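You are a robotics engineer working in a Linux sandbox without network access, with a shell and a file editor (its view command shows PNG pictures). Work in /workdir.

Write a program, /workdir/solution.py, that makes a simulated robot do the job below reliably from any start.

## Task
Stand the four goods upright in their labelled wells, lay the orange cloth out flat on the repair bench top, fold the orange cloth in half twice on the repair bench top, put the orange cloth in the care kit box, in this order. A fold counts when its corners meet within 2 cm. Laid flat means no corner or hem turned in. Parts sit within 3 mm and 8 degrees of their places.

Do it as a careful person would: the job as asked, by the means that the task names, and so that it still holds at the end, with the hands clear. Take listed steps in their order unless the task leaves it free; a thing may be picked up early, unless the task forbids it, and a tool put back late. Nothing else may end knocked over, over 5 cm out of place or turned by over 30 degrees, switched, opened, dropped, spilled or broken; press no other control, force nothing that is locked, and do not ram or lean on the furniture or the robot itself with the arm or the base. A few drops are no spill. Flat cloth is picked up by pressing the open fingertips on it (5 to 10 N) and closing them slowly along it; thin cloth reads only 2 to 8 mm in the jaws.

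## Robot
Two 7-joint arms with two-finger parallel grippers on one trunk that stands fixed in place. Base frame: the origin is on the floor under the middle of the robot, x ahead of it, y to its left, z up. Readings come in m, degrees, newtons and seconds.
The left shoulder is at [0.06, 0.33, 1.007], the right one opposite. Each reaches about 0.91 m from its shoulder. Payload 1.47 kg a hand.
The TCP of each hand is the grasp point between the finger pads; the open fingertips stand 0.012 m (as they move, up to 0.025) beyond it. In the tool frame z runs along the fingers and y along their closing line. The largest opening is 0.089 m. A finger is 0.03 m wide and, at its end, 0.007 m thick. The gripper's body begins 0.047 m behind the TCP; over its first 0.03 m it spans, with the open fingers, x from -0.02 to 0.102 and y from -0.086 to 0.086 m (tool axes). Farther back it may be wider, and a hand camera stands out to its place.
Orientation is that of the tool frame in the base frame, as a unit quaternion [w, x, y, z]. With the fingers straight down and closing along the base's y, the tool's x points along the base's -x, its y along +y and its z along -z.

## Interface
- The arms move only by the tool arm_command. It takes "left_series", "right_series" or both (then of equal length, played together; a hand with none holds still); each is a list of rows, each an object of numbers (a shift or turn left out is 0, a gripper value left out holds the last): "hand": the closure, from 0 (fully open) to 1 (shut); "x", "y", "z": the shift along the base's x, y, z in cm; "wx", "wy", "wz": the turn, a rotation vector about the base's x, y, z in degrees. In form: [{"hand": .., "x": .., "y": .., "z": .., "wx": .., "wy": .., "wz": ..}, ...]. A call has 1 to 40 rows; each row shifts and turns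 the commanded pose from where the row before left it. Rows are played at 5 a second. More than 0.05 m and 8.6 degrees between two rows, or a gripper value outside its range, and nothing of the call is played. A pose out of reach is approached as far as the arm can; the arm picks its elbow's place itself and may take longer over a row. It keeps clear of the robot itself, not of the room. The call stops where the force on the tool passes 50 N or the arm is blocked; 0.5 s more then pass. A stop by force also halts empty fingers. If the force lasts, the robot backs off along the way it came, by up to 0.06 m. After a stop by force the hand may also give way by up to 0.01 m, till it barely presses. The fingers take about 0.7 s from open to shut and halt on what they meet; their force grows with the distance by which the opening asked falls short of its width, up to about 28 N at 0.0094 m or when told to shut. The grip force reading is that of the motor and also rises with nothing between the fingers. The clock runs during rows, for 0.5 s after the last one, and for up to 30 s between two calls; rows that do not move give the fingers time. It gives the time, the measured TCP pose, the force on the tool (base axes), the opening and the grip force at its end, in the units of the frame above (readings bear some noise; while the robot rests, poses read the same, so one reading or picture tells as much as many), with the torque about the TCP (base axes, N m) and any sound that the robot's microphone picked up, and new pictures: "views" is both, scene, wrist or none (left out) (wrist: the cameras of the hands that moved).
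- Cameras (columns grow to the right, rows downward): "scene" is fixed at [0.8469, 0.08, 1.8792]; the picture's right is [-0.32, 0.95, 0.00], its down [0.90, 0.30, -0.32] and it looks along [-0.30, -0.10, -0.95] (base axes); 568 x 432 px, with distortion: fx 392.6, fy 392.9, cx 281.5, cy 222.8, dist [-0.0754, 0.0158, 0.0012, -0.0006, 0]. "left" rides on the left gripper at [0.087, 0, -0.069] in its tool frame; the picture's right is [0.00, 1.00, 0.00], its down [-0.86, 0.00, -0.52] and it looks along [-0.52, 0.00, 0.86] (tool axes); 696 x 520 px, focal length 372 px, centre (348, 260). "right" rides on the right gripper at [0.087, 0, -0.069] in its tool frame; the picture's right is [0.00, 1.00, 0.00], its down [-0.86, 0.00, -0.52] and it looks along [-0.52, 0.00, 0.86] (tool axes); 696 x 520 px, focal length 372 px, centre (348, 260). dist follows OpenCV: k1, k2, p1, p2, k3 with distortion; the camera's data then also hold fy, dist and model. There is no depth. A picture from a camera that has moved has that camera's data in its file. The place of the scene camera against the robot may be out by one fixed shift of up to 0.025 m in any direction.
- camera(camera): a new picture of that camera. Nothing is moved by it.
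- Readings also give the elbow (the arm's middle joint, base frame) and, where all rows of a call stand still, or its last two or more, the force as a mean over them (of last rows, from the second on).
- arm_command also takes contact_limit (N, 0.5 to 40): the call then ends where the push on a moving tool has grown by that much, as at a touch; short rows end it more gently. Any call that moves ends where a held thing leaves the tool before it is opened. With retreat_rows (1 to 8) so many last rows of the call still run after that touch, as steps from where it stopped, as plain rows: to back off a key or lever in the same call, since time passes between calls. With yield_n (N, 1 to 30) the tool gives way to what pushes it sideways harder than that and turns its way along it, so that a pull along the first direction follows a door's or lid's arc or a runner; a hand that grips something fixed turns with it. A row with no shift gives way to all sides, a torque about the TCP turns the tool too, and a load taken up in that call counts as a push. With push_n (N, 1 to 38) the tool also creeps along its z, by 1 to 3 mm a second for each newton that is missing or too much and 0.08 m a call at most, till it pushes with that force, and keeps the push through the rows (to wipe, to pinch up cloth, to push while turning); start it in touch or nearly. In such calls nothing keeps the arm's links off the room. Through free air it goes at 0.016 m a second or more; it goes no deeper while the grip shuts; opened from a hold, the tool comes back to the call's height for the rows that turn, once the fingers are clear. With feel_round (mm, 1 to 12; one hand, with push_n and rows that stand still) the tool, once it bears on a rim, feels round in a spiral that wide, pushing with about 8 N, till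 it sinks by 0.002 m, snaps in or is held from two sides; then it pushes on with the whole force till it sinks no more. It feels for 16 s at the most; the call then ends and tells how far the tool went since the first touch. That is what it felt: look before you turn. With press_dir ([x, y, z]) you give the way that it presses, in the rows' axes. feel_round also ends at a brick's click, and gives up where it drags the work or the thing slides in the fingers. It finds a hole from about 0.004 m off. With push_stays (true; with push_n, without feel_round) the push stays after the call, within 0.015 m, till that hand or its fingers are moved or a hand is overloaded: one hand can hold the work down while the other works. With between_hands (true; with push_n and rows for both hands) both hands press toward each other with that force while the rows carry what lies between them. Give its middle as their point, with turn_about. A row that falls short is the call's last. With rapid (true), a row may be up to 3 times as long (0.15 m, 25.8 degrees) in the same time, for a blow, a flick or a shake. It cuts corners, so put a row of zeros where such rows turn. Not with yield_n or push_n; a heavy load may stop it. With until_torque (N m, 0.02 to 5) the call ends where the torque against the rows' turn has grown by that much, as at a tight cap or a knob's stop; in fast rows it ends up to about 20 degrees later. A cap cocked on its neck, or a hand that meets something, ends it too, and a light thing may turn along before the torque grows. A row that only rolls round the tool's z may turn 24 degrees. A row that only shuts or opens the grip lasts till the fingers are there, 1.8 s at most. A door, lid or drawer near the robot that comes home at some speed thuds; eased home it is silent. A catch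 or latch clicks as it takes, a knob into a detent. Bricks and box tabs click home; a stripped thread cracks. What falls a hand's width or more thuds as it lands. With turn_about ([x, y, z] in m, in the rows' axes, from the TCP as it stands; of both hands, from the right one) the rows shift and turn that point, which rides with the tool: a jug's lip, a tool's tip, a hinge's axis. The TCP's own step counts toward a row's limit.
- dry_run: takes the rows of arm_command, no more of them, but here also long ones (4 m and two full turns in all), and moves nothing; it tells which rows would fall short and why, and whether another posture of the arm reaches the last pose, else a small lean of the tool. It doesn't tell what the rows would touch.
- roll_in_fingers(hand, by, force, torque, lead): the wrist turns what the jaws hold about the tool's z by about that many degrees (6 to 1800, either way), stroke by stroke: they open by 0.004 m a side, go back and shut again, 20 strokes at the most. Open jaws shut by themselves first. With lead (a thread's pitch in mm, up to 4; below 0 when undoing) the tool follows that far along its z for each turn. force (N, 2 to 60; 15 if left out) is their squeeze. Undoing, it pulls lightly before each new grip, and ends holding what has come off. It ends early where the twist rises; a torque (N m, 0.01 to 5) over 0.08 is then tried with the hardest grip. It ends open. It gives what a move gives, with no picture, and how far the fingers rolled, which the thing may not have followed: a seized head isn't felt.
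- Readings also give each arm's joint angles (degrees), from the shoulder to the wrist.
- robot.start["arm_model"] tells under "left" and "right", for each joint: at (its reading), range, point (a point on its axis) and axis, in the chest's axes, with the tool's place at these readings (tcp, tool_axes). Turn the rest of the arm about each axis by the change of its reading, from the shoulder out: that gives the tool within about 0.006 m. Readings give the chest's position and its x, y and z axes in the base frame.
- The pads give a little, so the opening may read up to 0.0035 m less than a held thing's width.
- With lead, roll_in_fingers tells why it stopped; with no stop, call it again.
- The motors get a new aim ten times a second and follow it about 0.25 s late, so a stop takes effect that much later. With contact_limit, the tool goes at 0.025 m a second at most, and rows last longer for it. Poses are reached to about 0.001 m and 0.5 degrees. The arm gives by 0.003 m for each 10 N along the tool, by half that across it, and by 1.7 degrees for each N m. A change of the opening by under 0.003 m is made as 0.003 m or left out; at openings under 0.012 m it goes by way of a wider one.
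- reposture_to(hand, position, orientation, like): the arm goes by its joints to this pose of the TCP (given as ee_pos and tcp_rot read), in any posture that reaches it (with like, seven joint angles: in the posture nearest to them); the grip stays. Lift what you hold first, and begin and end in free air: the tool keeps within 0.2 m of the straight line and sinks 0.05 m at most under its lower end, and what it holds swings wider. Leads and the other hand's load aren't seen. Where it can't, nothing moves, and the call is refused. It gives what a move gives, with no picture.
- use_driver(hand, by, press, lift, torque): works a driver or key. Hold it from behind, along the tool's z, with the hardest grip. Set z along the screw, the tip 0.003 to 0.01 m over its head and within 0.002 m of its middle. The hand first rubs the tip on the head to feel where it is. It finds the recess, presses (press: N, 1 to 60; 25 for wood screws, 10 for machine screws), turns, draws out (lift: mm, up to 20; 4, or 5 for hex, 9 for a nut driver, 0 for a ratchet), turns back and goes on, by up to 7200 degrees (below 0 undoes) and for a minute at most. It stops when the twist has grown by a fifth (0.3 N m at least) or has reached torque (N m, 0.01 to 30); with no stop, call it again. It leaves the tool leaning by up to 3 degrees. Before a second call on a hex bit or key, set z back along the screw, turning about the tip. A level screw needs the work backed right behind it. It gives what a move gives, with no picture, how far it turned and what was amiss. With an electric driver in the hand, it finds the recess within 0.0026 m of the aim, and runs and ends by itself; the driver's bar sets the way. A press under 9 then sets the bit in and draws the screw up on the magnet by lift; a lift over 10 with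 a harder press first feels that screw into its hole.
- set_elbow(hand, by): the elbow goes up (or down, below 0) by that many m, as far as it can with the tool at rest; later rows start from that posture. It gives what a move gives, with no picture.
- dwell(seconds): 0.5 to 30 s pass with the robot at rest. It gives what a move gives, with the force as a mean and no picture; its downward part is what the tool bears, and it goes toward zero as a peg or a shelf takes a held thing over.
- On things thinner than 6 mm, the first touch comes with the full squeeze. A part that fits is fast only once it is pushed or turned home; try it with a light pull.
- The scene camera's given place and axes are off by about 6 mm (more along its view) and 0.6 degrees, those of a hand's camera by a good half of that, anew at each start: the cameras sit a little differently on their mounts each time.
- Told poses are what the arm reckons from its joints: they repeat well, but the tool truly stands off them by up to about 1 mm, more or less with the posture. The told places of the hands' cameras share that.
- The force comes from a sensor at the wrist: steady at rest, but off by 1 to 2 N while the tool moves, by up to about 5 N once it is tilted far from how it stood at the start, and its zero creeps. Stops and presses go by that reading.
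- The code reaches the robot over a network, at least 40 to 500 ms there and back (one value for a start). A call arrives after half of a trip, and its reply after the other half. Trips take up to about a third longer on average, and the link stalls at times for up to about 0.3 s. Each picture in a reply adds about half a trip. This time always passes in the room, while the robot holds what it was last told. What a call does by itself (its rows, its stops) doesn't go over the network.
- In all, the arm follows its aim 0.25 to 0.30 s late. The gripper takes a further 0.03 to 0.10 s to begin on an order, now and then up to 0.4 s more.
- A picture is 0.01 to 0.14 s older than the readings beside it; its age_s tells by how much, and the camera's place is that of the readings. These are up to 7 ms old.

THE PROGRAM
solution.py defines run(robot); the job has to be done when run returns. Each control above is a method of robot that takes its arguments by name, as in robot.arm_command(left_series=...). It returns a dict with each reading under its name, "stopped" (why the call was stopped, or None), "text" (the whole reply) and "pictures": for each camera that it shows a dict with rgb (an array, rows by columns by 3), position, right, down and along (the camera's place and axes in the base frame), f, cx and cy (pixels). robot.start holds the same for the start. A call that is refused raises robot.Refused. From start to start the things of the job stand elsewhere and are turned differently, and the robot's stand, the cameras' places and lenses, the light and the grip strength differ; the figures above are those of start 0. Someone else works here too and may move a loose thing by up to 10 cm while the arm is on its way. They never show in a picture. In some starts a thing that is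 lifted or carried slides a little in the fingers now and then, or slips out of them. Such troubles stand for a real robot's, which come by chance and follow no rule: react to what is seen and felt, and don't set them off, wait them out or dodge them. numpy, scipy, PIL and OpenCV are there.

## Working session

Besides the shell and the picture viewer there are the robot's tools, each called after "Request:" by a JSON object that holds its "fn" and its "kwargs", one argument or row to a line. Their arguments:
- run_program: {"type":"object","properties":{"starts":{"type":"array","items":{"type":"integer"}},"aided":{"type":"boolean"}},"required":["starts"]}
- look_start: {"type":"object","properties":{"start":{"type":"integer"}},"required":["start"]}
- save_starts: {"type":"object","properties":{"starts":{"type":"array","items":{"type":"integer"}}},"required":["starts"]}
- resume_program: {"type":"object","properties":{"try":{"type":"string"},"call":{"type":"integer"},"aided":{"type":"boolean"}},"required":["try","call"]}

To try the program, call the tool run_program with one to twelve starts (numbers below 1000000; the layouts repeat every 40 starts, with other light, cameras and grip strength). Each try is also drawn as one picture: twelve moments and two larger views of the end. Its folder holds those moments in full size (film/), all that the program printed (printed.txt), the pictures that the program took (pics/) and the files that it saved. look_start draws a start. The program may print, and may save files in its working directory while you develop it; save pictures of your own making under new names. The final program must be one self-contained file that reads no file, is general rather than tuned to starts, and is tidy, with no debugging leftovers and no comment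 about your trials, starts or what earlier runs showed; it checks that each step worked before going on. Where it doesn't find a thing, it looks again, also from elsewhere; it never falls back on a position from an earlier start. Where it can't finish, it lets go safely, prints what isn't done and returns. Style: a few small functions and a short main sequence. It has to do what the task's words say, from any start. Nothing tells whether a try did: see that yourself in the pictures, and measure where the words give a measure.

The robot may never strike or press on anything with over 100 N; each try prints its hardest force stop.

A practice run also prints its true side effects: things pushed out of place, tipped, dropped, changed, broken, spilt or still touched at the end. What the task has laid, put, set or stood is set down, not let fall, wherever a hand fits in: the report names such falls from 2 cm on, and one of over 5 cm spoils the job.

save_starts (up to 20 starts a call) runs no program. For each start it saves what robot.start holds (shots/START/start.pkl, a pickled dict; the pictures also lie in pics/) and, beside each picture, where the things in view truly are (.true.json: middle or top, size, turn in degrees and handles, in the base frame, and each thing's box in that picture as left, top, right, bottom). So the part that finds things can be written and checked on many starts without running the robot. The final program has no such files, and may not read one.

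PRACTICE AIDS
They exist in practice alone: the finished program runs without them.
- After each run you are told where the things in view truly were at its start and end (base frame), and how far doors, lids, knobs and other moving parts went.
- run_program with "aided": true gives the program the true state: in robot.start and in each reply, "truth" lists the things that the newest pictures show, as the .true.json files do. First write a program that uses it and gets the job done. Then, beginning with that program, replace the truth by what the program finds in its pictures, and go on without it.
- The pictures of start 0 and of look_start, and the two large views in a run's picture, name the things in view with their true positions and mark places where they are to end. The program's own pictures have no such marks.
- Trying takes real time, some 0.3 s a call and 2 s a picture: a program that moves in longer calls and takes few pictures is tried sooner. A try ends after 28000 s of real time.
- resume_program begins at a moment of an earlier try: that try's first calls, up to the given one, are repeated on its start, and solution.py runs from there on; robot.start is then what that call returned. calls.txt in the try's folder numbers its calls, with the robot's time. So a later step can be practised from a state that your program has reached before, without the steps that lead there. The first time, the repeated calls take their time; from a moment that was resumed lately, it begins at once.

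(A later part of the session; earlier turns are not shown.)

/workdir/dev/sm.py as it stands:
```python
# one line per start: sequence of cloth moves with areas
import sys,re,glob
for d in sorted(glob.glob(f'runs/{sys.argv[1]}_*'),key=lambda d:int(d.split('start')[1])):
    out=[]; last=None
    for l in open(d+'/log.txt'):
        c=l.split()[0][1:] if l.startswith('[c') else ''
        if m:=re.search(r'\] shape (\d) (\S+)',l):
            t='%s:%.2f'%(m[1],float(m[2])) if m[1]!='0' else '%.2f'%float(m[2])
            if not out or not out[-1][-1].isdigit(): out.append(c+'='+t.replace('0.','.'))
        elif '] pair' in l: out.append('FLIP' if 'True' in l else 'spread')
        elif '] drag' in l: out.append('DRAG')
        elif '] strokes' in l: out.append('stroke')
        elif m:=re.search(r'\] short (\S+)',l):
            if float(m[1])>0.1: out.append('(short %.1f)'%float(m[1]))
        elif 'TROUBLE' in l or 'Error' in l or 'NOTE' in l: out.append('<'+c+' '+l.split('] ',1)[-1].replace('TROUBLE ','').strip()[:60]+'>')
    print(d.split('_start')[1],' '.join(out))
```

```bash
cd /workdir && python3 dev/sm.py 037; wc -l src/*.py dev/*.py
```

```text
19 spread c161=.32 spread c179=.53 spread c198=.97 spread c211=1.02 FLIP c226=1.03 (short 0.3) c265=1:1.00 (short 0.3)
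24 spread c192=.62 spread c212=.99 FLIP <c222 in spread the fingers missed the edge of the cloth> c231=.39 spread c246=.69 DRAG c258=.34 spread c282=.56 spread c301=.78 spread c315=.90 FLIP c330=1.01 stroke c341=1.01 <c341 fold_and_pack_cloth the cloth does not come flat>
25 <c117 NOTE left hand out of reach, approached as far as the arm ca> spread c158=.47 DRAG c170=.36 spread c184=.74 spread c198=.99 FLIP c214=1.01
26 spread c146=.50 spread c167=.99 spread c180=1.01 spread c193=1.00 spread c206=1.00 spread c219=1.00 spread c232=.97 spread c246=1.00 spread c259=.98 spread c273=.99 <c273 fold_and_pack_cloth the cloth does not come flat>
27 <c70 NOTE left hand out of reach, approached as far as the arm ca> spread c183=.50 spread c203=1.01 spread c216=1.00 spread c229=1.00 spread c242=1.01 spread c255=1.01 spread c268=.97 spread c282=.92 spread c295=1.00 spread c308=.98 <c308 fold_and_pack_cloth the cloth does not come flat>
28 <c23 NOTE left hand out of reach, approached as far as the arm ca> <c113 NOTE left hand out of reach, approached as far as the arm ca> DRAG c147=.37 spread c170=.32 spread c184=.76 spread c197=.89 FLIP c212=.93 stroke c227=.93 spread c246=.90 FLIP c261=.93 stroke c269=.93 spread c288=.90 <c288 fold_and_pack_cloth the cloth does not come flat>
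29 <c44 NOTE left hand out of reach, approached as far as the arm ca> DRAG c139=.28 spread c153=.45 DRAG c165=.27 spread c178=.49 spread c192=.99 spread <c196 in spread stopped in row 4 (right hand): the held thing left> c205=.34 spread c219=.58 DRAG c229=.28 spread c251=.47 spread c271=.68 <c271 fold_and_pack_cloth the cloth does not come flat>
30 spread c173=.50 spread c186=.97 FLIP c201=1.02
31 <c64 NOTE left hand out of reach, approached as far as the arm ca> spread c154=.62 spread c174=1.01 FLIP c190=1.02 stroke c204=1.02 spread c217=1.02 FLIP c232=1.02 stroke c246=1.03 <c264 fold_and_pack_cloth the cloth does not slide to the edge>
   546 src/cloth.py
   300 src/core.py
   279 src/goods.py
    43 src/main.py
   173 src/see.py
    52 dev/base0.py
    27 dev/cl0.py
   342 dev/cloth_v2.py
   486 dev/cloth_v3.py
   500 dev/cloth_v4.py
    18 dev/col.py
    11 dev/d14.py
    92 dev/dbg.py
    17 dev/e1.py
    31 dev/e2.py
    23 dev/e3.py
    11 dev/e4.py
    14 dev/e5.py
    19 dev/e6.py
    15 dev/e7.py
    12 dev/e8.py
     9 dev/ed.py
    12 dev/gap.py
    36 dev/kin.py
    11 dev/lg.py
    15 dev/lk.py
    15 dev/mos.py
    10 dev/off.py
     8 dev/r1.py
    19 dev/r2.py
    16 dev/sm.py
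    16 dev/summ.py
    12 dev/t1.py
    37 dev/t2.py
    43 dev/t3.py
    33 dev/t4.py
    13 dev/t5.py
     7 dev/t6.py
    14 dev/tr.py
    26 dev/util.py
    37 dev/x1.py
    28 dev/x2.py
    29 dev/x3.py
    45 dev/x4.py
    82 dev/xlib.py
  3584 total
```

```bash
cd /workdir && sed -n 1,520p src/cloth.py
```

```text
# ---------------------------------------------------------------- the stand

def look_for_stand(rig, bench):
    """The (x, y, yaw) of the empty stand's small middle holder; the yaw points to the board's right or far end."""
    for dy in (-0.53, -0.65, -0.4):
        plan = Plan(rig.view('right', (0.62, bench.box[1] + dy), 0.3, 0, 28), (FRONT + 0.01, -0.75), (BACK - 0.02, 0.2), 0.006, 0.002)
        mask = cv2.morphologyEx(cv2.morphologyEx(colour_mask(plan.rgb, 'wood'), cv2.MORPH_OPEN, disc(3)), cv2.MORPH_CLOSE, disc(7))
        for outline in outlines(mask)[:3]:
            corners = cv2.boxPoints(cv2.minAreaRect(np.float32(plan.place(outline))))
            short, long = sorted(np.diff(corners[:3], axis=0), key=np.linalg.norm)
            log('stand', corners.mean(0), np.linalg.norm([short, long], axis=1), bearing(long), (tr('stand') or {}).get('centre'))  #D
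            if np.allclose(np.linalg.norm([short, long], axis=1), (0.09, 0.25), atol=0.015):
                yaw = wrap(bearing(long) + 50, 180) - 50
                return np.r_[corners.mean(0) + 0.018 * heading(yaw), yaw]
    raise Trouble('the stand is not in view')


def move_stand(rig, start, end):
    def pose(place, height):
        return fingertip_pose(rig, 'right', place[:2], height, place[2]) or rig.reaching('right', above(place, height), place[2])
    rig.move({'right': [pose(start, 0.04)]}, opening=0.06)
    rig.move({'right': [pose(start, 0.009)]}, contact_limit=5)
    rig.grip(['right'], 0, 2)
    log('stand grip', rig.opening('right'), rig.tip('right'))  #D
    if not 0.01 < rig.opening('right') < 0.045:
        raise Trouble('the fingers missed the stand')
    rig.move({'right': [pose(start, 0.014), pose(end, 0.014)]}, step=0.015)
    rig.move({'right': [pose(end, 0.008)]}, contact_limit=4)
    release(rig, 'right', 0.03)


def move_stand_aside(rig, bench):
    """Turns the stand end-on within the length of bench that it took up, to make room for the cloth."""
    place = look_for_stand(rig, bench)
    if bench.stand_home is None or abs(place[2] - bench.stand_home[2]) < 5:
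        bench.stand_home = place
    aside = bench.stand_home[1] - 0.06
    move_stand(rig, place, (0.66, aside, 0))
    low, high = aside + 0.045 + 0.22, bench.box[1] - BOX[1] - 0.22
    bench.lane = np.clip(0, low, high) if low < high else (low + high) / 2


def put_stand_back(rig, bench):
    move_stand(rig, look_for_stand(rig, bench), bench.stand_home)
    if not np.allclose(look_for_stand(rig, bench), bench.stand_home, 0, (0.02, 0.02, 10)):
        raise Trouble('the stand is not in its place')


# ---------------------------------------------------------------- seeing the cloth

SIDE = 0.29         # side of the square cloth
OVERHANG = (0.021, 0.023, 0.026)    # how far it juts over the bench's edge to be gripped flat, by its number of folds


def look_at_cloth(rig, bench):
    """The cloth's outline on the bench as seen from straight above: anticlockwise, a point a mm."""
    spots = [bench.lane, bench.box[1], bench.lane - 0.25]
    for count, y in enumerate(spots):
        plan = Plan(rig.view('left' if y > 0 else 'right', (0.62, y), 0.35, 0, 28), (0.4, y - 0.35), (0.93, y + 0.35), 0.002)
        mask = cv2.morphologyEx(colour_mask(plan.rgb, 'orange'), cv2.MORPH_CLOSE, disc(15))
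        found = [o for o in outlines(cv2.morphologyEx(mask, cv2.MORPH_OPEN, disc(3))) if plan.place(o.mean(0))[0] < BACK]
        if found and area(found[0]) > 3000:
            outline = resampled(plan.place(found[0]))
            if abs(outline[:, 1] - y).max() < 0.2 or abs(outline[:, 1].mean() - y) < 0.04 or count > 3:
                snap('cloth', plan, [c.point for c in corners_of(outline) if c.score > 0.01], [], rig, outline)  #D
                bench.plan = plan
                return outline
            spots.insert(count + 1, outline[:, 1].mean())
    raise Trouble('the cloth is not in view')


def resampled(outline):
    if cv2.contourArea(outline.astype(np.float32), True) < 0:
        outline = outline[::-1]
    outline = np.mean([np.roll(outline, k, 0) for k in (-1, 0, 1)], 0)
    closed = np.r_[outline, outline[:1]]
    length = np.r_[0, np.cumsum(np.linalg.norm(np.diff(closed, axis=0), axis=1))]
    return np.stack([np.interp(np.arange(0, length[-1], 0.001), length, c) for c in closed.T], 1)


def straight_run(outline, start, way):
    """The end of the straight stretch of the outline that begins at index `start`."""
    points = outline[(start + way * np.arange(min(340, len(outline) // 2))) % len(outline)] - outline[start]
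    for n in range(12, len(points), 2):
        along = unit(points[n])
        if np.abs(points[:n] @ [-along[1], along[0]]).max() > 0.003 + 0.00003 * n:
            break
    return outline[start] + points[n - 4]


class Corner:
    """A sharp point of the outline, with the straight edges that leave it anticlockwise and clockwise."""

    def __init__(self, outline, index):
        self.point = outline[index]
        self.ends = [straight_run(outline, index, way) for way in (1, -1)]
        self.lengths = [np.linalg.norm(end - self.point) for end in self.ends]
        self.edges = [unit(outline[(index + way * int(np.clip(1000 * n, 15, 50))) % len(outline)]
                           - outline[(index + way * 4) % len(outline)]) for way, n in zip((1, -1), self.lengths)]
        self.angle = (bearing(self.edges[1]) - bearing(self.edges[0])) % 360
        self.inward = heading(bearing(self.edges[0]) + self.angle / 2)
        self.score = (min(min(self.lengths), 0.1) + 0.3 * min(max(self.lengths), 0.1)) * np.exp(-((self.angle - 88) / 25) ** 2)


def corners_of(outline):
    ahead, behind = np.roll(outline, -10, 0) - outline, outline - np.roll(outline, 10, 0)
    bend = wrap(np.degrees(np.arctan2(ahead[:, 1], ahead[:, 0]) - np.arctan2(behind[:, 1], behind[:, 0])))
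    peak = np.max([np.roll(bend, k) for k in range(-12, 13)], 0)
    return [Corner(outline, i) for i in np.flatnonzero((bend >= peak) & (bend > min(30, bend.max() - 1)))]


def quadrilateral(outline):
    """The four corners of a roughly oblong outline, anticlockwise from the one that is nearest and most to the left."""
    box = cv2.boxPoints(cv2.minAreaRect(outline.astype(np.float32)))
    ways = [unit(unit(box[k] - box[k - 1]) + unit(box[k] - box[k - 3])) for k in range(4)]
    ways.sort(key=lambda w: (bearing(w) - 90) % 360)
    return np.array([outline[np.argmax(outline @ w)] for w in ways])


def sides(quad):
    return np.linalg.norm(np.roll(quad, -1, 0) - quad, axis=1)


def bluntness(outline, corner):
    """How much is missing from the tip of a right-angled corner, judged by its width just behind the tip."""
    depth = (outline - corner) @ unit(outline.mean(0) - corner)
    return area(outline[depth < 0.025]) / 0.05 - 0.0125


def has_shape(outline, folds):
    """Whether the outline is that of the flat cloth folded so often."""
    quad = quadrilateral(outline)
    size = SIDE * np.array([[1, 1], [0.5, 1], [0.5, 0.5]][folds])
    excess = np.r_[np.sort(sides(quad)) - np.repeat(size, 2), np.linalg.norm(quad[:2] - quad[2:], axis=1) - np.linalg.norm(size)]
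    blunt = max(bluntness(outline, corner) for corner in quad)
    log('shape', folds, area(outline) / size.prod(), np.round(1000 * excess), [round(1000 * bluntness(outline, c)) for c in quad])  #D
    if folds == 0:
        return area(outline) > 0.97 * size.prod() and excess.min() > -0.016 and blunt < 0.008
    return 0.9 < area(outline) / size.prod() < 1.2 and abs(excess).max() < 0.025


def falls_short(plan, outline):
    """Whether the edge of the top layer shows across the far half of the folded cloth."""
    corners = np.sort(np.int32((quadrilateral(outline) - plan.low) / plan.step), 0)
    shade = cv2.GaussianBlur(np.log1p(np.float32(plan.rgb[..., 1])), (0, 0), 1.3)
    shade = shade[corners[2, 0] - 75:corners[2, 0] - 17, corners[1, 1] + 15:corners[2, 1] - 15]
    log('short', (np.abs(shade[2:] - shade[:-2]).max(0) > 0.05).mean())  #D
    return (np.abs(shade[2:] - shade[:-2]).max(0) > 0.05).mean() > 0.3


# ---------------------------------------------------------------- fingertips on the cloth

def fingertip_pose(rig, hand, spot, height, yaw):
    """Both fingertips at one height over `spot`: if the reach demands a lean, it is about their closing line."""
    way = heading(yaw) * np.sign(heading(yaw) @ heading(rig.azimuth(hand, spot)))
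    for lean in range(33):
        axes = attitude(yaw, lean * way)
        position = above(spot, height + 0.014 * np.sin(np.radians(lean))) - TIP * axes[:, 2]
        if rig.stretch(hand, position, axes) < 0.97:
            return position, axes
    return None


def aim(rig, bench, hand, middle, outward, travel, opening):
    """(pose, direction) for jaws in line with `outward`, or as near it as the reach and the room allow, that will travel so far."""
    ahead = rig.azimuth(hand, middle)
    for askew, liked in product((0, 15, -15, 30, -30, 45, -45), (75 * SIGN[hand], -60 * SIGN[hand])):
        way = heading(bearing(outward) + askew)
        yaw = ahead + liked + wrap(bearing(way) + 90 - ahead - liked, 180)
        ends = sorted([middle, middle + travel * outward], key=lambda p: np.linalg.norm(p - rig.shoulder[hand][:2]))
        if pose := fingertip_pose(rig, hand, ends[1], 0.002, yaw):
            poses = [(pose[0] + np.r_[spot - ends[1], 0], pose[1]) for spot in (middle, *ends)]
            if all(clearance(p, opening, bench.obstacles()) > 0.01 for p in poses):
                return poses[0], way
    return None


def aim_pinch(rig, bench, hand, point, inward):
    return aim(rig, bench, hand, point + 0.019 * inward, -inward, -0.04, 0.054)


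def touch_down(rig, poses, opening):
    poses = {h: lifted(pose, fingertip(opening) - TIP) for h, pose in poses.items()}
    rig.move({h: [rig.raised(h, pose, 0.06), lifted(pose, 0.02)] for h, pose in poses.items()}, opening=opening)
    rig.move({h: [pose] for h, pose in poses.items()}, contact_limit=8)


def work_jaws(rig, ways, widths, **options):
    """Takes the jaws through these widths such that only the finger toward each hand's way moves."""
    series = {}
    for hand, way in ways.items():
        _, across, along = rig.pose(hand)[1].T
        rows = series[hand] = [{} for _ in range(len(widths) + 2)]
        for k, (was, width) in enumerate(zip(widths, widths[1:])):
            shift = (width - was) / 2 * across * np.sign(across[:2] @ way) - (fingertip(width) - fingertip(was)) * along
            rows[k + 2].update(zip('xyz', map(float, 100 * shift)))
            rows[k + 3].update(hand=closure(width), wz=0.3 * (-1) ** k)
    rig.command(series, **options)


def rise(rig, hands, height=0.06):
    rig.move({h: [rig.raised(h, rig.pose(h), height)] for h in hands}, step=0.03)


def let_go(rig, hands):
    rig.grip(hands, 0.04)
    rise(rig, hands, 0.1)


def pinch(rig, aims):
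    """Presses the open fingertips on the cloth and sweeps the outer one in; a hand that misses tries farther in."""
    if not all(aims.values()):
        raise Trouble('the cloth is out of reach')
    rig.park(*(h for h in HANDS if h not in aims))
    for deeper in (0, 0.012):
        touch_down(rig, {h: (position - np.r_[deeper * way, 0], axes) for h, ((position, axes), way) in aims.items()}, 0.054)
        work_jaws(rig, {h: way for h, (_, way) in aims.items()}, np.r_[np.linspace(0.054, 0.012, 5), 0], push_n=7)
        log_cloth(rig, 'pinched', aims)  #D
        aims = {h: aims[h] for h in aims if not 0.001 < rig.opening(h) < 0.02}
        if not aims:
            return
        let_go(rig, list(aims))
    raise Trouble('the fingers do not catch the cloth')


def stroke(rig, bench, middle, lines):
    """One hand pins the cloth beside `middle` while the other skims over it along the lines (start, end) on its side."""
    for hand, other in OTHER.items():
        mine = [(aim(rig, bench, hand, start, unit(end - start), np.linalg.norm(end - start) + 0.015, 0.012), end - start)
                for start, end in lines if SIGN[hand] * (end - middle)[1] > 0]
        path = [(aimed[0][0] + np.r_[part * line, height], aimed[0][1]) for aimed, line in mine if aimed
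                for part, height in ((-0.1, 0.04), (-0.1, 0.003), (0, 0.001), (1, 0.001), (1.15, 0.05))]
        if path and (pin := fingertip_pose(rig, other, middle + (0, 0.08 * SIGN[other]), 0.002, 0)):
            rig.park(hand)
            touch_down(rig, {other: pin}, 0.05)
            rig.command({other: [{}] * 4}, push_n=9, push_stays=True)
            rig.move({hand: path[:1]}, opening=0.012)
            rig.move({hand: path[1:]}, step=0.012)
            rig.park(*HANDS)


def slide(rig, start, end, twist):
    """Moves and turns the whole cloth under the open fingertips."""
    hand = 'left' if start[1] + end[1] > 0 else 'right'
    far = max(start, end, key=lambda spot: np.linalg.norm(spot - rig.shoulder[hand][:2]))
    if not (pose := fingertip_pose(rig, hand, far, 0.003, rig.azimuth(hand, start) - twist + np.clip(twist, -130, 130))):
        raise Trouble('the cloth is out of reach')
    rig.park(OTHER[hand])
    touch_down(rig, {hand: (pose[0] + np.r_[start - far, 0], pose[1])}, 0.065)
    parts = np.linspace(0, 1, int(np.clip(max(np.linalg.norm(end - start) / 0.012, abs(twist) / 4), 3, 36)))
    steps = np.diff(np.c_[np.outer(parts, 100 * (end - start)), twist * parts], axis=0)
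    rig.command({hand: [{}] * 3 + [dict(zip(('x', 'y', 'wz'), map(float, step))) for step in steps] + [{}]}, push_n=5)
    rise(rig, [hand])


# ---------------------------------------------------------------- holding the cloth by an edge

def draw_to_edge(rig, side, overhang, y):
    """Slides the cloth till the side with these ends (left, right) juts over the bench's edge."""
    ahead = bearing(side[0] - side[1]) - 90
    slide(rig, np.mean(side, 0) + 0.075 * heading(ahead), np.array([FRONT - overhang + 0.075, y]), -wrap(ahead))


def edgewise(rig, hand, tip, forward, inward):
    """The pose with the pads parallel to the bench's edge, the fingers leaning forward and toward the other hand."""
    axes = turn([0, -forward, 0]) @ attitude(90 * SIGN[hand], (0, -inward * SIGN[hand]))
    return rig.reaching(hand, tip, *yaw_and_lean(axes))


def grip_overhang(rig, places):
    """Each hand brings its lower finger up under the jutting cloth at its y, shuts the upper one on it and lifts it.

    The strong inward lean on the way there and back takes the wrist round its straight position."""
    def poses(opening, *way):
        paths = {h: [edgewise(rig, h, above((FRONT + x, y), z), *leans) for x, z, *leans in way] for h, y in places.items()}
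        return {h: [(p + SIGN[h] * opening / 2 * a[:, 1] + (TIP - fingertip(opening)) * a[:, 2], a) for p, a in path]
                for h, path in paths.items()}
    rig.park(*HANDS)
    rig.move(poses(0.08, (0, 0.11, 5, 42), (-0.045, 0.05, 35, 38), (-0.045, -0.027, 35, 24)), opening=0.08)
    rig.move(poses(0.08, (-0.01, -0.027, 35, 24), (-0.006, 0.007, 35, 24)), step=0.015)
    work_jaws(rig, dict.fromkeys(places, heading(0)), np.r_[np.linspace(0.08, 0.012, 5), 0])
    log_cloth(rig, 'flat', places); log('q', [rig.force(h)[2] for h in places], [rig.last[h + '_joint angles'] for h in places])  #D
    rig.move(poses(0, (0, 0.03, 32, 35), (0.015, 0.045, 10, 35)), step=0.02)
    if not all(map(rig.holds, places)):
        rig.move({h: [edgewise(rig, h, above((FRONT - 0.006, y), 0.015), 30, 24)] for h, y in places.items()})
        raise Trouble('the fingers missed the edge of the cloth')


def lay_edge(rig, ends, inward):
    """Lets go of the upright edge and wipes it down forward with the near fingers; tells whether both hands still held it."""
    log_cloth(rig, 'landed', HANDS); log('q', [rig.last[h + '_joint angles'] for h in HANDS])  #D
    held = all(map(rig.holds, HANDS))
    rig.grip(HANDS, 0.02)
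    rig.move({h: [edgewise(rig, h, above(end + (x, 0), z), -10, inward) for x, z in ((0.01, 0.017), (0.04, 0.017), (0.05, 0.1))]
              for h, end in zip(HANDS, ends)}, step=0.012)
    return held


# ---------------------------------------------------------------- laying the cloth flat

DRAPE = ((-0.05, 0.31), (-0.05, 0.21), (0.05, 0.07), (0.26, 0.035), (0.285, 0.018))    # (x from the bench's edge, height)


def is_free(bench, point):
    return FRONT + 0.005 < point[0] < BACK - 0.02 and -0.2 < point[1] - bench.lane and point[1] < bench.box[1] - BOX[1] - 0.03


class Pair:
    """Two sharp points of the outline, scored by how much they look like the ends of one hem."""

    def __init__(self, outline, left, right):
        self.corners, self.points = (left, right), np.array([left.point, right.point])
        self.gap, self.skew = np.linalg.norm(left.point - right.point), wrap(bearing(left.point - right.point) - 90)
        depth, across = ((outline - right.point) @ turn(UP * self.skew)[:2, :2]).T
        self.is_near = depth.mean() > 0
        rim = [(depth * np.sign(depth.mean()))[abs(across - part * self.gap) < 0.005].min(initial=1) for part in np.linspace(0.1, 0.9, 9)]
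        crooked = max(np.abs(rim).max(), min(depth.max(), -depth.min()))
        self.is_hem = (self.is_near and crooked < 0.011 and 0.85 < self.gap / SIDE < 1.06 and min(left.score, right.score) > 0.04
                       and self.points[:, 0].mean() > FRONT)
        self.score = (left.score + right.score + (0.3 + 6 * max(left.score, right.score) / (1 + (crooked / 0.025) ** 2)) * min(self.gap, 0.28)
                      - 0.5 * crooked - 4 * area(outline) * (self.gap > 1.12 * SIDE) - abs(self.skew) * area(outline) / 100)

    def aims(self, rig, bench):
        aims = {h: is_free(bench, c.point) and aim_pinch(rig, bench, h, c.point, c.inward) for h, c in zip(HANDS, self.corners)}
        if abs(self.skew) > 40 or not all(aims.values()):
            return None
        left, right = (position[:2] - 0.027 * way + np.outer((0, 0.03, 0.06), axes[:2, 0]) for (position, axes), way in aims.values())
        return aims if np.linalg.norm(left[:, None] - right, axis=2).min() > 0.125 else None


def pairs_of(outline, expected=None):
    """The pairs to lift the cloth by, best first: those that it lies beyond, but not the one that it was last laid down by."""
    pairs = [Pair(outline, a, b) for a, b in product(corners_of(outline), repeat=2) if np.linalg.norm(a.point - b.point) > 0.15]
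    if area(outline) < 0.33 * SIDE ** 2:
        pairs = [p for p in pairs if abs(p.skew) < 90]
    else:
        pairs = [p for p in pairs if p.is_near and p.points[:, 0].min() < FRONT + 0.25 and (abs(p.skew) < 50 or area(outline) < 0.85 * SIDE ** 2)]
    return sorted(pairs, key=lambda p: (expected is not None and 5 * np.linalg.norm(p.points - expected, axis=1).clip(0.03).sum()) - p.score)


def pull_taut(rig, stage, gap):
    """Parts the hands till the cloth between them begins to pull; returns their distance."""
    slack = np.inf
    while True:
        rig.move(stage(gap, (0.125, 0.31)), step=0.03)
        if not all(map(rig.holds, HANDS)):
            raise Trouble('the cloth slipped out')
        pull = (rig.force('right')[1] - rig.force('left')[1]) / 2
        slack = min(slack + 0.1, pull)
        if pull - slack > 0.7 or gap > 1.3 * SIDE:
            log('taut', gap, pull - slack, rig.opening('left'), rig.opening('right'))  #D
            return gap - min(0.012, (pull - slack) / 300)
        gap += 0.012 if abs(gap - 0.87 * SIDE) < 0.03 else 0.02


def spread(rig, bench, pair):
    """Pinches up two points, pulls them apart and draws the cloth onto the bench over its edge, which opens what is tucked under."""
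    def stage(gap, *way):
        return {h: [rig.reaching(h, above((FRONT + x, bench.lane - 0.02 + SIGN[h] * gap / 2), z), yaws[h], (0, -(5 + 25 * z) * SIGN[h]))
                    for x, z in way] for h in HANDS}
    pinch(rig, pair.aims(rig, bench))
    yaws = {h: rig.yaw(h) - pair.skew - wrap(bearing(c.inward) - pair.skew - 180 * (not pair.is_near)) for h, c in zip(HANDS, pair.corners)}
    yaws = {h: SIGN[h] * np.clip(SIGN[h] * yaw + 45, -20, 125) for h, yaw in yaws.items()}
    gap = np.clip(0.9 * np.linalg.norm(rig.tip('left') - rig.tip('right')), 0.09, 0.78 * SIDE)
    rig.move({h: [rig.raised(h, rig.pose(h), 0.05), rig.reaching(h, above(rig.tip(h), 0.13), yaws[h], (0, -8 * SIGN[h]))] for h in HANDS}, step=0.03)
    rig.move(stage(pull_taut(rig, stage, gap), *DRAPE), step=0.025)
    let_go(rig, HANDS)


def turn_over(rig, bench, pair):
    """Takes a hem by its ends without creasing it and draws the cloth off the bench and on again."""
    draw_to_edge(rig, pair.points, OVERHANG[0], bench.lane - 0.03)
    places = {h: bench.lane - 0.03 + SIGN[h] * (pair.gap / 2 - 0.018) for h in HANDS}
    grip_overhang(rig, places)
    rig.move({h: [edgewise(rig, h, above((FRONT + x, y), z), -35 * x, 5) for x, z in ((0.05, 0.28), *DRAPE)] for h, y in places.items()},
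             step=0.025)
    lay_edge(rig, np.array([(FRONT + DRAPE[-1][0], y) for y in places.values()]), 5)


def trail(rig, bench, hand):
    """Lays what one hand holds along the middle of the free part of the bench."""
    rig.grip([OTHER[hand]], OPEN)
    rise(rig, [hand], 0.3)
    rig.park(OTHER[hand])
    way = [((0.62, bench.lane - 0.15 * SIGN[hand]), 0.38), ((0.62, bench.lane + 0.15 * SIGN[hand]), 0.02)]
    rig.move({hand: [rig.reaching(hand, above(xy, height), 70 * SIGN[hand]) for xy, height in way]}, step=0.03)
    let_go(rig, [hand])


def drag_out(rig, bench, outline):
    """Lets the cloth hang from its outermost point, which parts its layers, and lays it down anew."""
    middle = outline.mean(0)
    corners = sorted((c for c in corners_of(outline) if is_free(bench, c.point)), key=lambda c: -np.linalg.norm(c.point - middle))
    for point, inward in [(c.point, c.inward) for c in corners] + [(middle, heading(90))]:
        hand = 'left' if point[1] > 0 else 'right'
        if aimed := aim_pinch(rig, bench, hand, point, inward):
            break
    log('drag', hand, point)  #D
    pinch(rig, {hand: aimed})
    trail(rig, bench, hand)


def open_out(rig, bench, outline):
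    """Turns the best pair toward the robot and lifts the cloth by it; returns the move that came of it."""
    pairs, start = pairs_of(outline), outline.mean(0)
    if pairs and is_free(bench, start) and (abs(pairs[0].skew) > 20 if pairs[0].is_hem else not pairs[0].aims(rig, bench)):
        turned = (np.r_[pairs[0].points, outline] - start) @ turn(UP * pairs[0].skew)[:2, :2]
        end = (0.65, bench.lane) - (turned.max(0) + turned.min(0)) / 2
        slide(rig, start, end, -pairs[0].skew)
        outline = look_at_cloth(rig, bench)
        pairs = pairs_of(outline, end + turned[:2])
    if pair := next((p for p in pairs if p.is_hem and abs(p.skew) < 25 or p.aims(rig, bench)), None):
        log('pair', pair.points, pair.is_hem, pair.score)  #D
        move = turn_over if pair.is_hem and abs(pair.skew) < 25 else spread
        try:
            move(rig, bench, pair)
            return move
        except Trouble:
            import sys; log('TROUBLE in spread', sys.exc_info()[1])  #D
            if holding := [h for h in HANDS if rig.holds(h)]:
                trail(rig, bench, holding[0])
                return trail
    drag_out(rig, bench, look_at_cloth(rig, bench))
    return drag_out


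def is_doubled(outline):
    """Whether the spread cloth is folded so evenly that its two layers can't be pinched apart."""
    nearest = outline[np.argmin(outline[:, 0])]
    tips = [c for c in corners_of(outline) if c.angle < 115 and 0.03 < np.linalg.norm(c.point - nearest) < 0.12]
    return 0.33 < area(outline) / SIDE ** 2 < 0.48 and not tips


def stroke_corners(rig, bench, outline):
    """Skims outward over the corners that are blunt."""
    edges = np.roll(outline, -25, 0) - outline
    axes = turn(UP * np.angle(np.sum(np.exp(4j * np.arctan2(edges[:, 1], edges[:, 0]))), deg=True) / 4)[:2, :2]
    local = outline @ axes
    middle, lines = axes @ (local.max(0) + local.min(0)) / 2, []
    for seen in quadrilateral(outline):
        corner = middle + axes @ (np.sign((seen - middle) @ axes) * np.ptp(local, axis=0) / 2)
        outward = unit(corner - middle)
        if bluntness(outline, seen) > 0.004:
            lines.append((corner - np.clip(0.04 + 2 * (corner - seen) @ outward, 0.07, 0.12) * outward, corner + 0.005 * outward))
    log('strokes', len(lines))  #D
    stroke(rig, bench, middle, lines)


def lay_flat(rig, bench, outline):
    """Opens the cloth out till it has been laid down by a hem, and then strokes its corners if need be."""
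    move, sizes = None, [0, 0]
    for _ in range(P['moves']):
        sizes.append(area(outline) / SIDE ** 2)
        if move is turn_over and sizes[-1] > 0.9:
            move = stroke_corners(rig, bench, outline)
        elif move in (spread, turn_over) and (is_doubled(outline) or sizes[-1] < min(0.7, sizes[-3] + 0.04)):
            move, sizes = drag_out(rig, bench, outline), [0, 0]
        else:
            move = open_out(rig, bench, outline)
        outline = look_at_cloth(rig, bench)
        if has_shape(outline, 0) and move is not spread:
            bench.folds = 0
            return outline
    raise Trouble('the cloth does not come flat')


# ---------------------------------------------------------------- folding and packing the cloth

ARCH = ((0.4, 0.09), (0.6, 0.09), (0.92, 0.04), (1, 0.018))     # (part of the way, height) of a fold


def offer_side(rig, bench, quad, y):
    """Slides the cloth till the side between its first two corners juts over the edge; returns its corners there."""
    overhang, twist = OVERHANG[bench.folds], wrap(90 - bearing(quad[0] - quad[1]))
    if abs(twist) > 20:
        slide(rig, quad.mean(0), np.array([FRONT + 0.02 + sides(quad)[1] / 2, y]), twist)
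        if not has_shape(outline := look_at_cloth(rig, bench), bench.folds):
            raise Trouble('the cloth has wrinkled')
        quad = quadrilateral(outline)
    lengths = sides(quad)[::-2]
    for _ in range(3):
        draw_to_edge(rig, quad[:2], overhang, y)
        quad = quadrilateral(look_at_cloth(rig, bench))
        log('seen', quad[:2, 0])  #D
        quad[:2, 0] = np.minimum(quad[:1:-1, 0] - lengths, quad[:2, 0] + 0.002)    # what droops looks shorter than it is
        log('there', quad)  #D
        if abs(quad[:2, 0] - FRONT + overhang).max() < 0.007:
            return quad
    raise Trouble('the cloth does not slide to the edge')


def fold(rig, bench, outline):
    """Both hands take a short side by its ends and lay it on the other one; if it falls short, it is stroked forward."""
    quad = quadrilateral(outline)
    quad = offer_side(rig, bench, np.roll(quad, int(sides(quad)[0] > 1.4 * sides(quad)[1]), 0), min(0, bench.lane - 0.04 + 0.06 * bench.folds))
    grip_overhang(rig, {h: corner[1] - 0.018 * SIGN[h] for h, corner in zip(HANDS, quad)})
    starts, inward = np.array([rig.tip(h)[:2] for h in HANDS]), (5, 22)[bench.folds]
    ends = np.c_[quad[:1:-1, 0] + quad[:2, 0] - FRONT + P['over'][bench.folds], starts[:, 1] + np.mean(quad[2:, 1] - quad[:2, 1])]
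    rig.move({h: [edgewise(rig, h, above(start + part * (end - start), z), 10 - 20 * part, 35 + part * (inward - 35)) for part, z in ARCH]
              for h, start, end in zip(HANDS, starts, ends)}, step=0.02)
    held, folds, bench.folds = lay_edge(rig, ends, inward), bench.folds + 1, None
    outline = look_at_cloth(rig, bench)
    if held and has_shape(outline, folds) and falls_short(bench.plan, outline):
        stroke(rig, bench, outline.mean(0) - (0.03, 0), [(end - (0.06, 0), end + (0.03, 0)) for end in ends])
        outline = look_at_cloth(rig, bench)
    if held and has_shape(outline, folds) and not falls_short(bench.plan, outline):
        bench.folds = folds
    return outline


def pack(rig, bench, outline):
    """The left hand grips the last fold over the bench's edge and draws the cloth into the box over its side wall."""
    look_for_box(rig, bench)
    quad = offer_side(rig, bench, quadrilateral(outline), bench.box[1] - 0.24)
    grip_overhang(rig, {'left': quad[:2, 1].mean()})
    middle, ready, yaw = quad.mean(0), in_box(bench.box, (-0.038, -0.22)), bench.box[2] - 90
    way = [(middle + part * (ready - middle) - (middle[0] - FRONT) * heading(part * yaw), 0.04, part) for part in (0.25, 0.5, 0.75, 1)]
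    way += [(in_box(bench.box, (-0.038, y)), z, 1) for y, z in ((-0.13, 0.07), (-0.04, 0.06), (0.048, 0.03))]
    rig.move({'left': [rig.reaching('left', above(xy, z), 90 + part * (yaw - 14), 38 * heading(yaw - 20 * part)) for xy, z, part in way]},
             step=0.014)
```

```bash
cd /workdir && sed -n 520,546p src/cloth.py; cat src/main.py; cat dev/t6.py dev/r2.py; cat dev/params.txt
```

```text
             step=0.014)
    log_cloth(rig, 'at', ['left']); log('q', rig.last['left_joint angles'])  #D
    rig.grip(['left'], 0.02)
    rig.shift('left', -0.07 * rig.pose('left')[1][:, 2], step=0.015, slack=0.05)
    rise(rig, ['left'], 0.15)
    return look_at_cloth(rig, bench)


def is_packed(bench, outline):
    local = (outline - bench.box[:2]) @ turn(UP * bench.box[2])[:2, :2]
    return np.abs(local - (-0.035, 0)).max() < 0.112


def fold_and_pack_cloth(rig, bench):
    """Goes on from what is seen after each step; a cloth that has lost its shape is laid flat again."""
    rig.rest = {h: rig.reaching(h, above((0.6, bench.lane + 0.33 * SIGN[h]), 0.3), 0) for h in HANDS}
    bench.clutter = np.zeros((0, 3))
    outline = look_at_cloth(rig, bench)
    for _ in range(12):
        in_shape = bench.folds is not None and has_shape(outline, bench.folds)
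        if in_shape and bench.folds == 2 and is_packed(bench, outline):
            return
        if not in_shape or not is_free(bench, outline.mean(0)):
            if P['stop'] and _: return  #D
            bench.folds = None
        outline = {None: lay_flat, 0: fold, 1: fold, 2: pack}[bench.folds](rig, bench, outline)
    raise Trouble('the cloth does not come right')
# ---------------------------------------------------------------- the job

def let_go_safely(rig):
    """Lowers whatever the hands hold till it rests on something, opens them and takes them clear."""
    holding = [h for h in HANDS if rig.holds(h)]
    with suppress(Trouble, rig.robot.Refused):
        if np.linalg.norm(apart := rig.tip('left') - rig.tip('right')) < 0.2:
            rig.move({h: [(rig.pose(h)[0] + 0.03 * SIGN[h] * unit(apart * (1, 1, 0)), rig.pose(h)[1])] for h in HANDS}, slack=np.inf)
        if holding:
            rig.move({h: [rig.reaching(h, above(rig.tip(h), 0.02), *yaw_and_lean(rig.pose(h)[1]))] for h in holding}, contact_limit=3)
    for hand in HANDS:
        with suppress(Trouble, rig.robot.Refused):
            if rig.closure[hand] == 1 or rig.tip(hand)[2] < BENCH_Z + 0.12:
                release(rig, hand, 0.014 if rig.opening(hand) > 0.006 else 0.05)
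    with suppress(Trouble, rig.robot.Refused):
        rig.park(*HANDS)


def persist(step, tries, rig, *arguments):
    """Runs a step, and again with the hands freed if it goes wrong; tells whether it worked."""
    for _ in range(tries):
        try:
            step(rig, *arguments)
            return True
        except (Trouble, rig.robot.Refused) as trouble:
            log('TROUBLE', step.__name__, trouble)  #D
            reason = trouble
            let_go_safely(rig)
    print(f"Not done: {step.__name__.replace('_', ' ')} ({reason})")
    return False


def run(robot):
    robot = Counted(robot)  #D
    rig, bench = Rig(robot), Bench()
    for hand in HANDS:
        rig.untwist(hand)
    done = (persist(check_cameras, 2, rig, bench) and persist(stand_goods, 6, rig, bench)
            and persist(move_stand_aside, 3, rig, bench) and persist(fold_and_pack_cloth, P['tries'], rig, bench))
    if bench.stand_home is not None:
        persist(put_stand_back, 3, rig, bench)
    let_go_safely(rig)
    print('The goods and the folded cloth are in the box.' if done else 'Not done: the cloth is not packed.')
_run = run
def run(robot):
    P.update(moves=10, tries=1)
    try:
        _run(robot)
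    except Exception as e:
        import traceback; log(traceback.format_exc()[-900:])
import os, re, glob
def run(robot):
    rig, bench = Rig(Counted(robot)), Bench()
    start=os.getcwd().split('_start')[-1].split('_')[0]
    src=[f for f in sorted(glob.glob('/workdir/runs/*_start%s/log.txt'%start)) if 'mount' in open(f).read()][-1]
    text=open(src).read()
    for h in HANDS: rig.mount[h]=np.array(eval(re.search(r'mount %s (\[.*?\])'%h,text).group(1)))
    bench.box=np.array(eval(re.findall(r'\] box (\[.*?\])',text)[-1]))
    for g in bench.goods: g.pose=bench.seat(g)
    m=re.search(r'\] stand (\[.*?\])',text)
    low, high = (eval(m.group(1))[1] + 0.205 if m else -9), bench.box[1] - BOX[1] - 0.22
    bench.lane = np.clip(0, low, high) if low < high else (low + high) / 2
    P.update(eval(open('/workdir/dev/params.txt').read()))
    c=truth(rig,'cloth')
    bench.folds=P.get('folds')
    try:
        persist(fold_and_pack_cloth, 1, rig, bench)
    except Exception as e:
        import traceback; log(traceback.format_exc()[-700:])
dict(moves=4)
```

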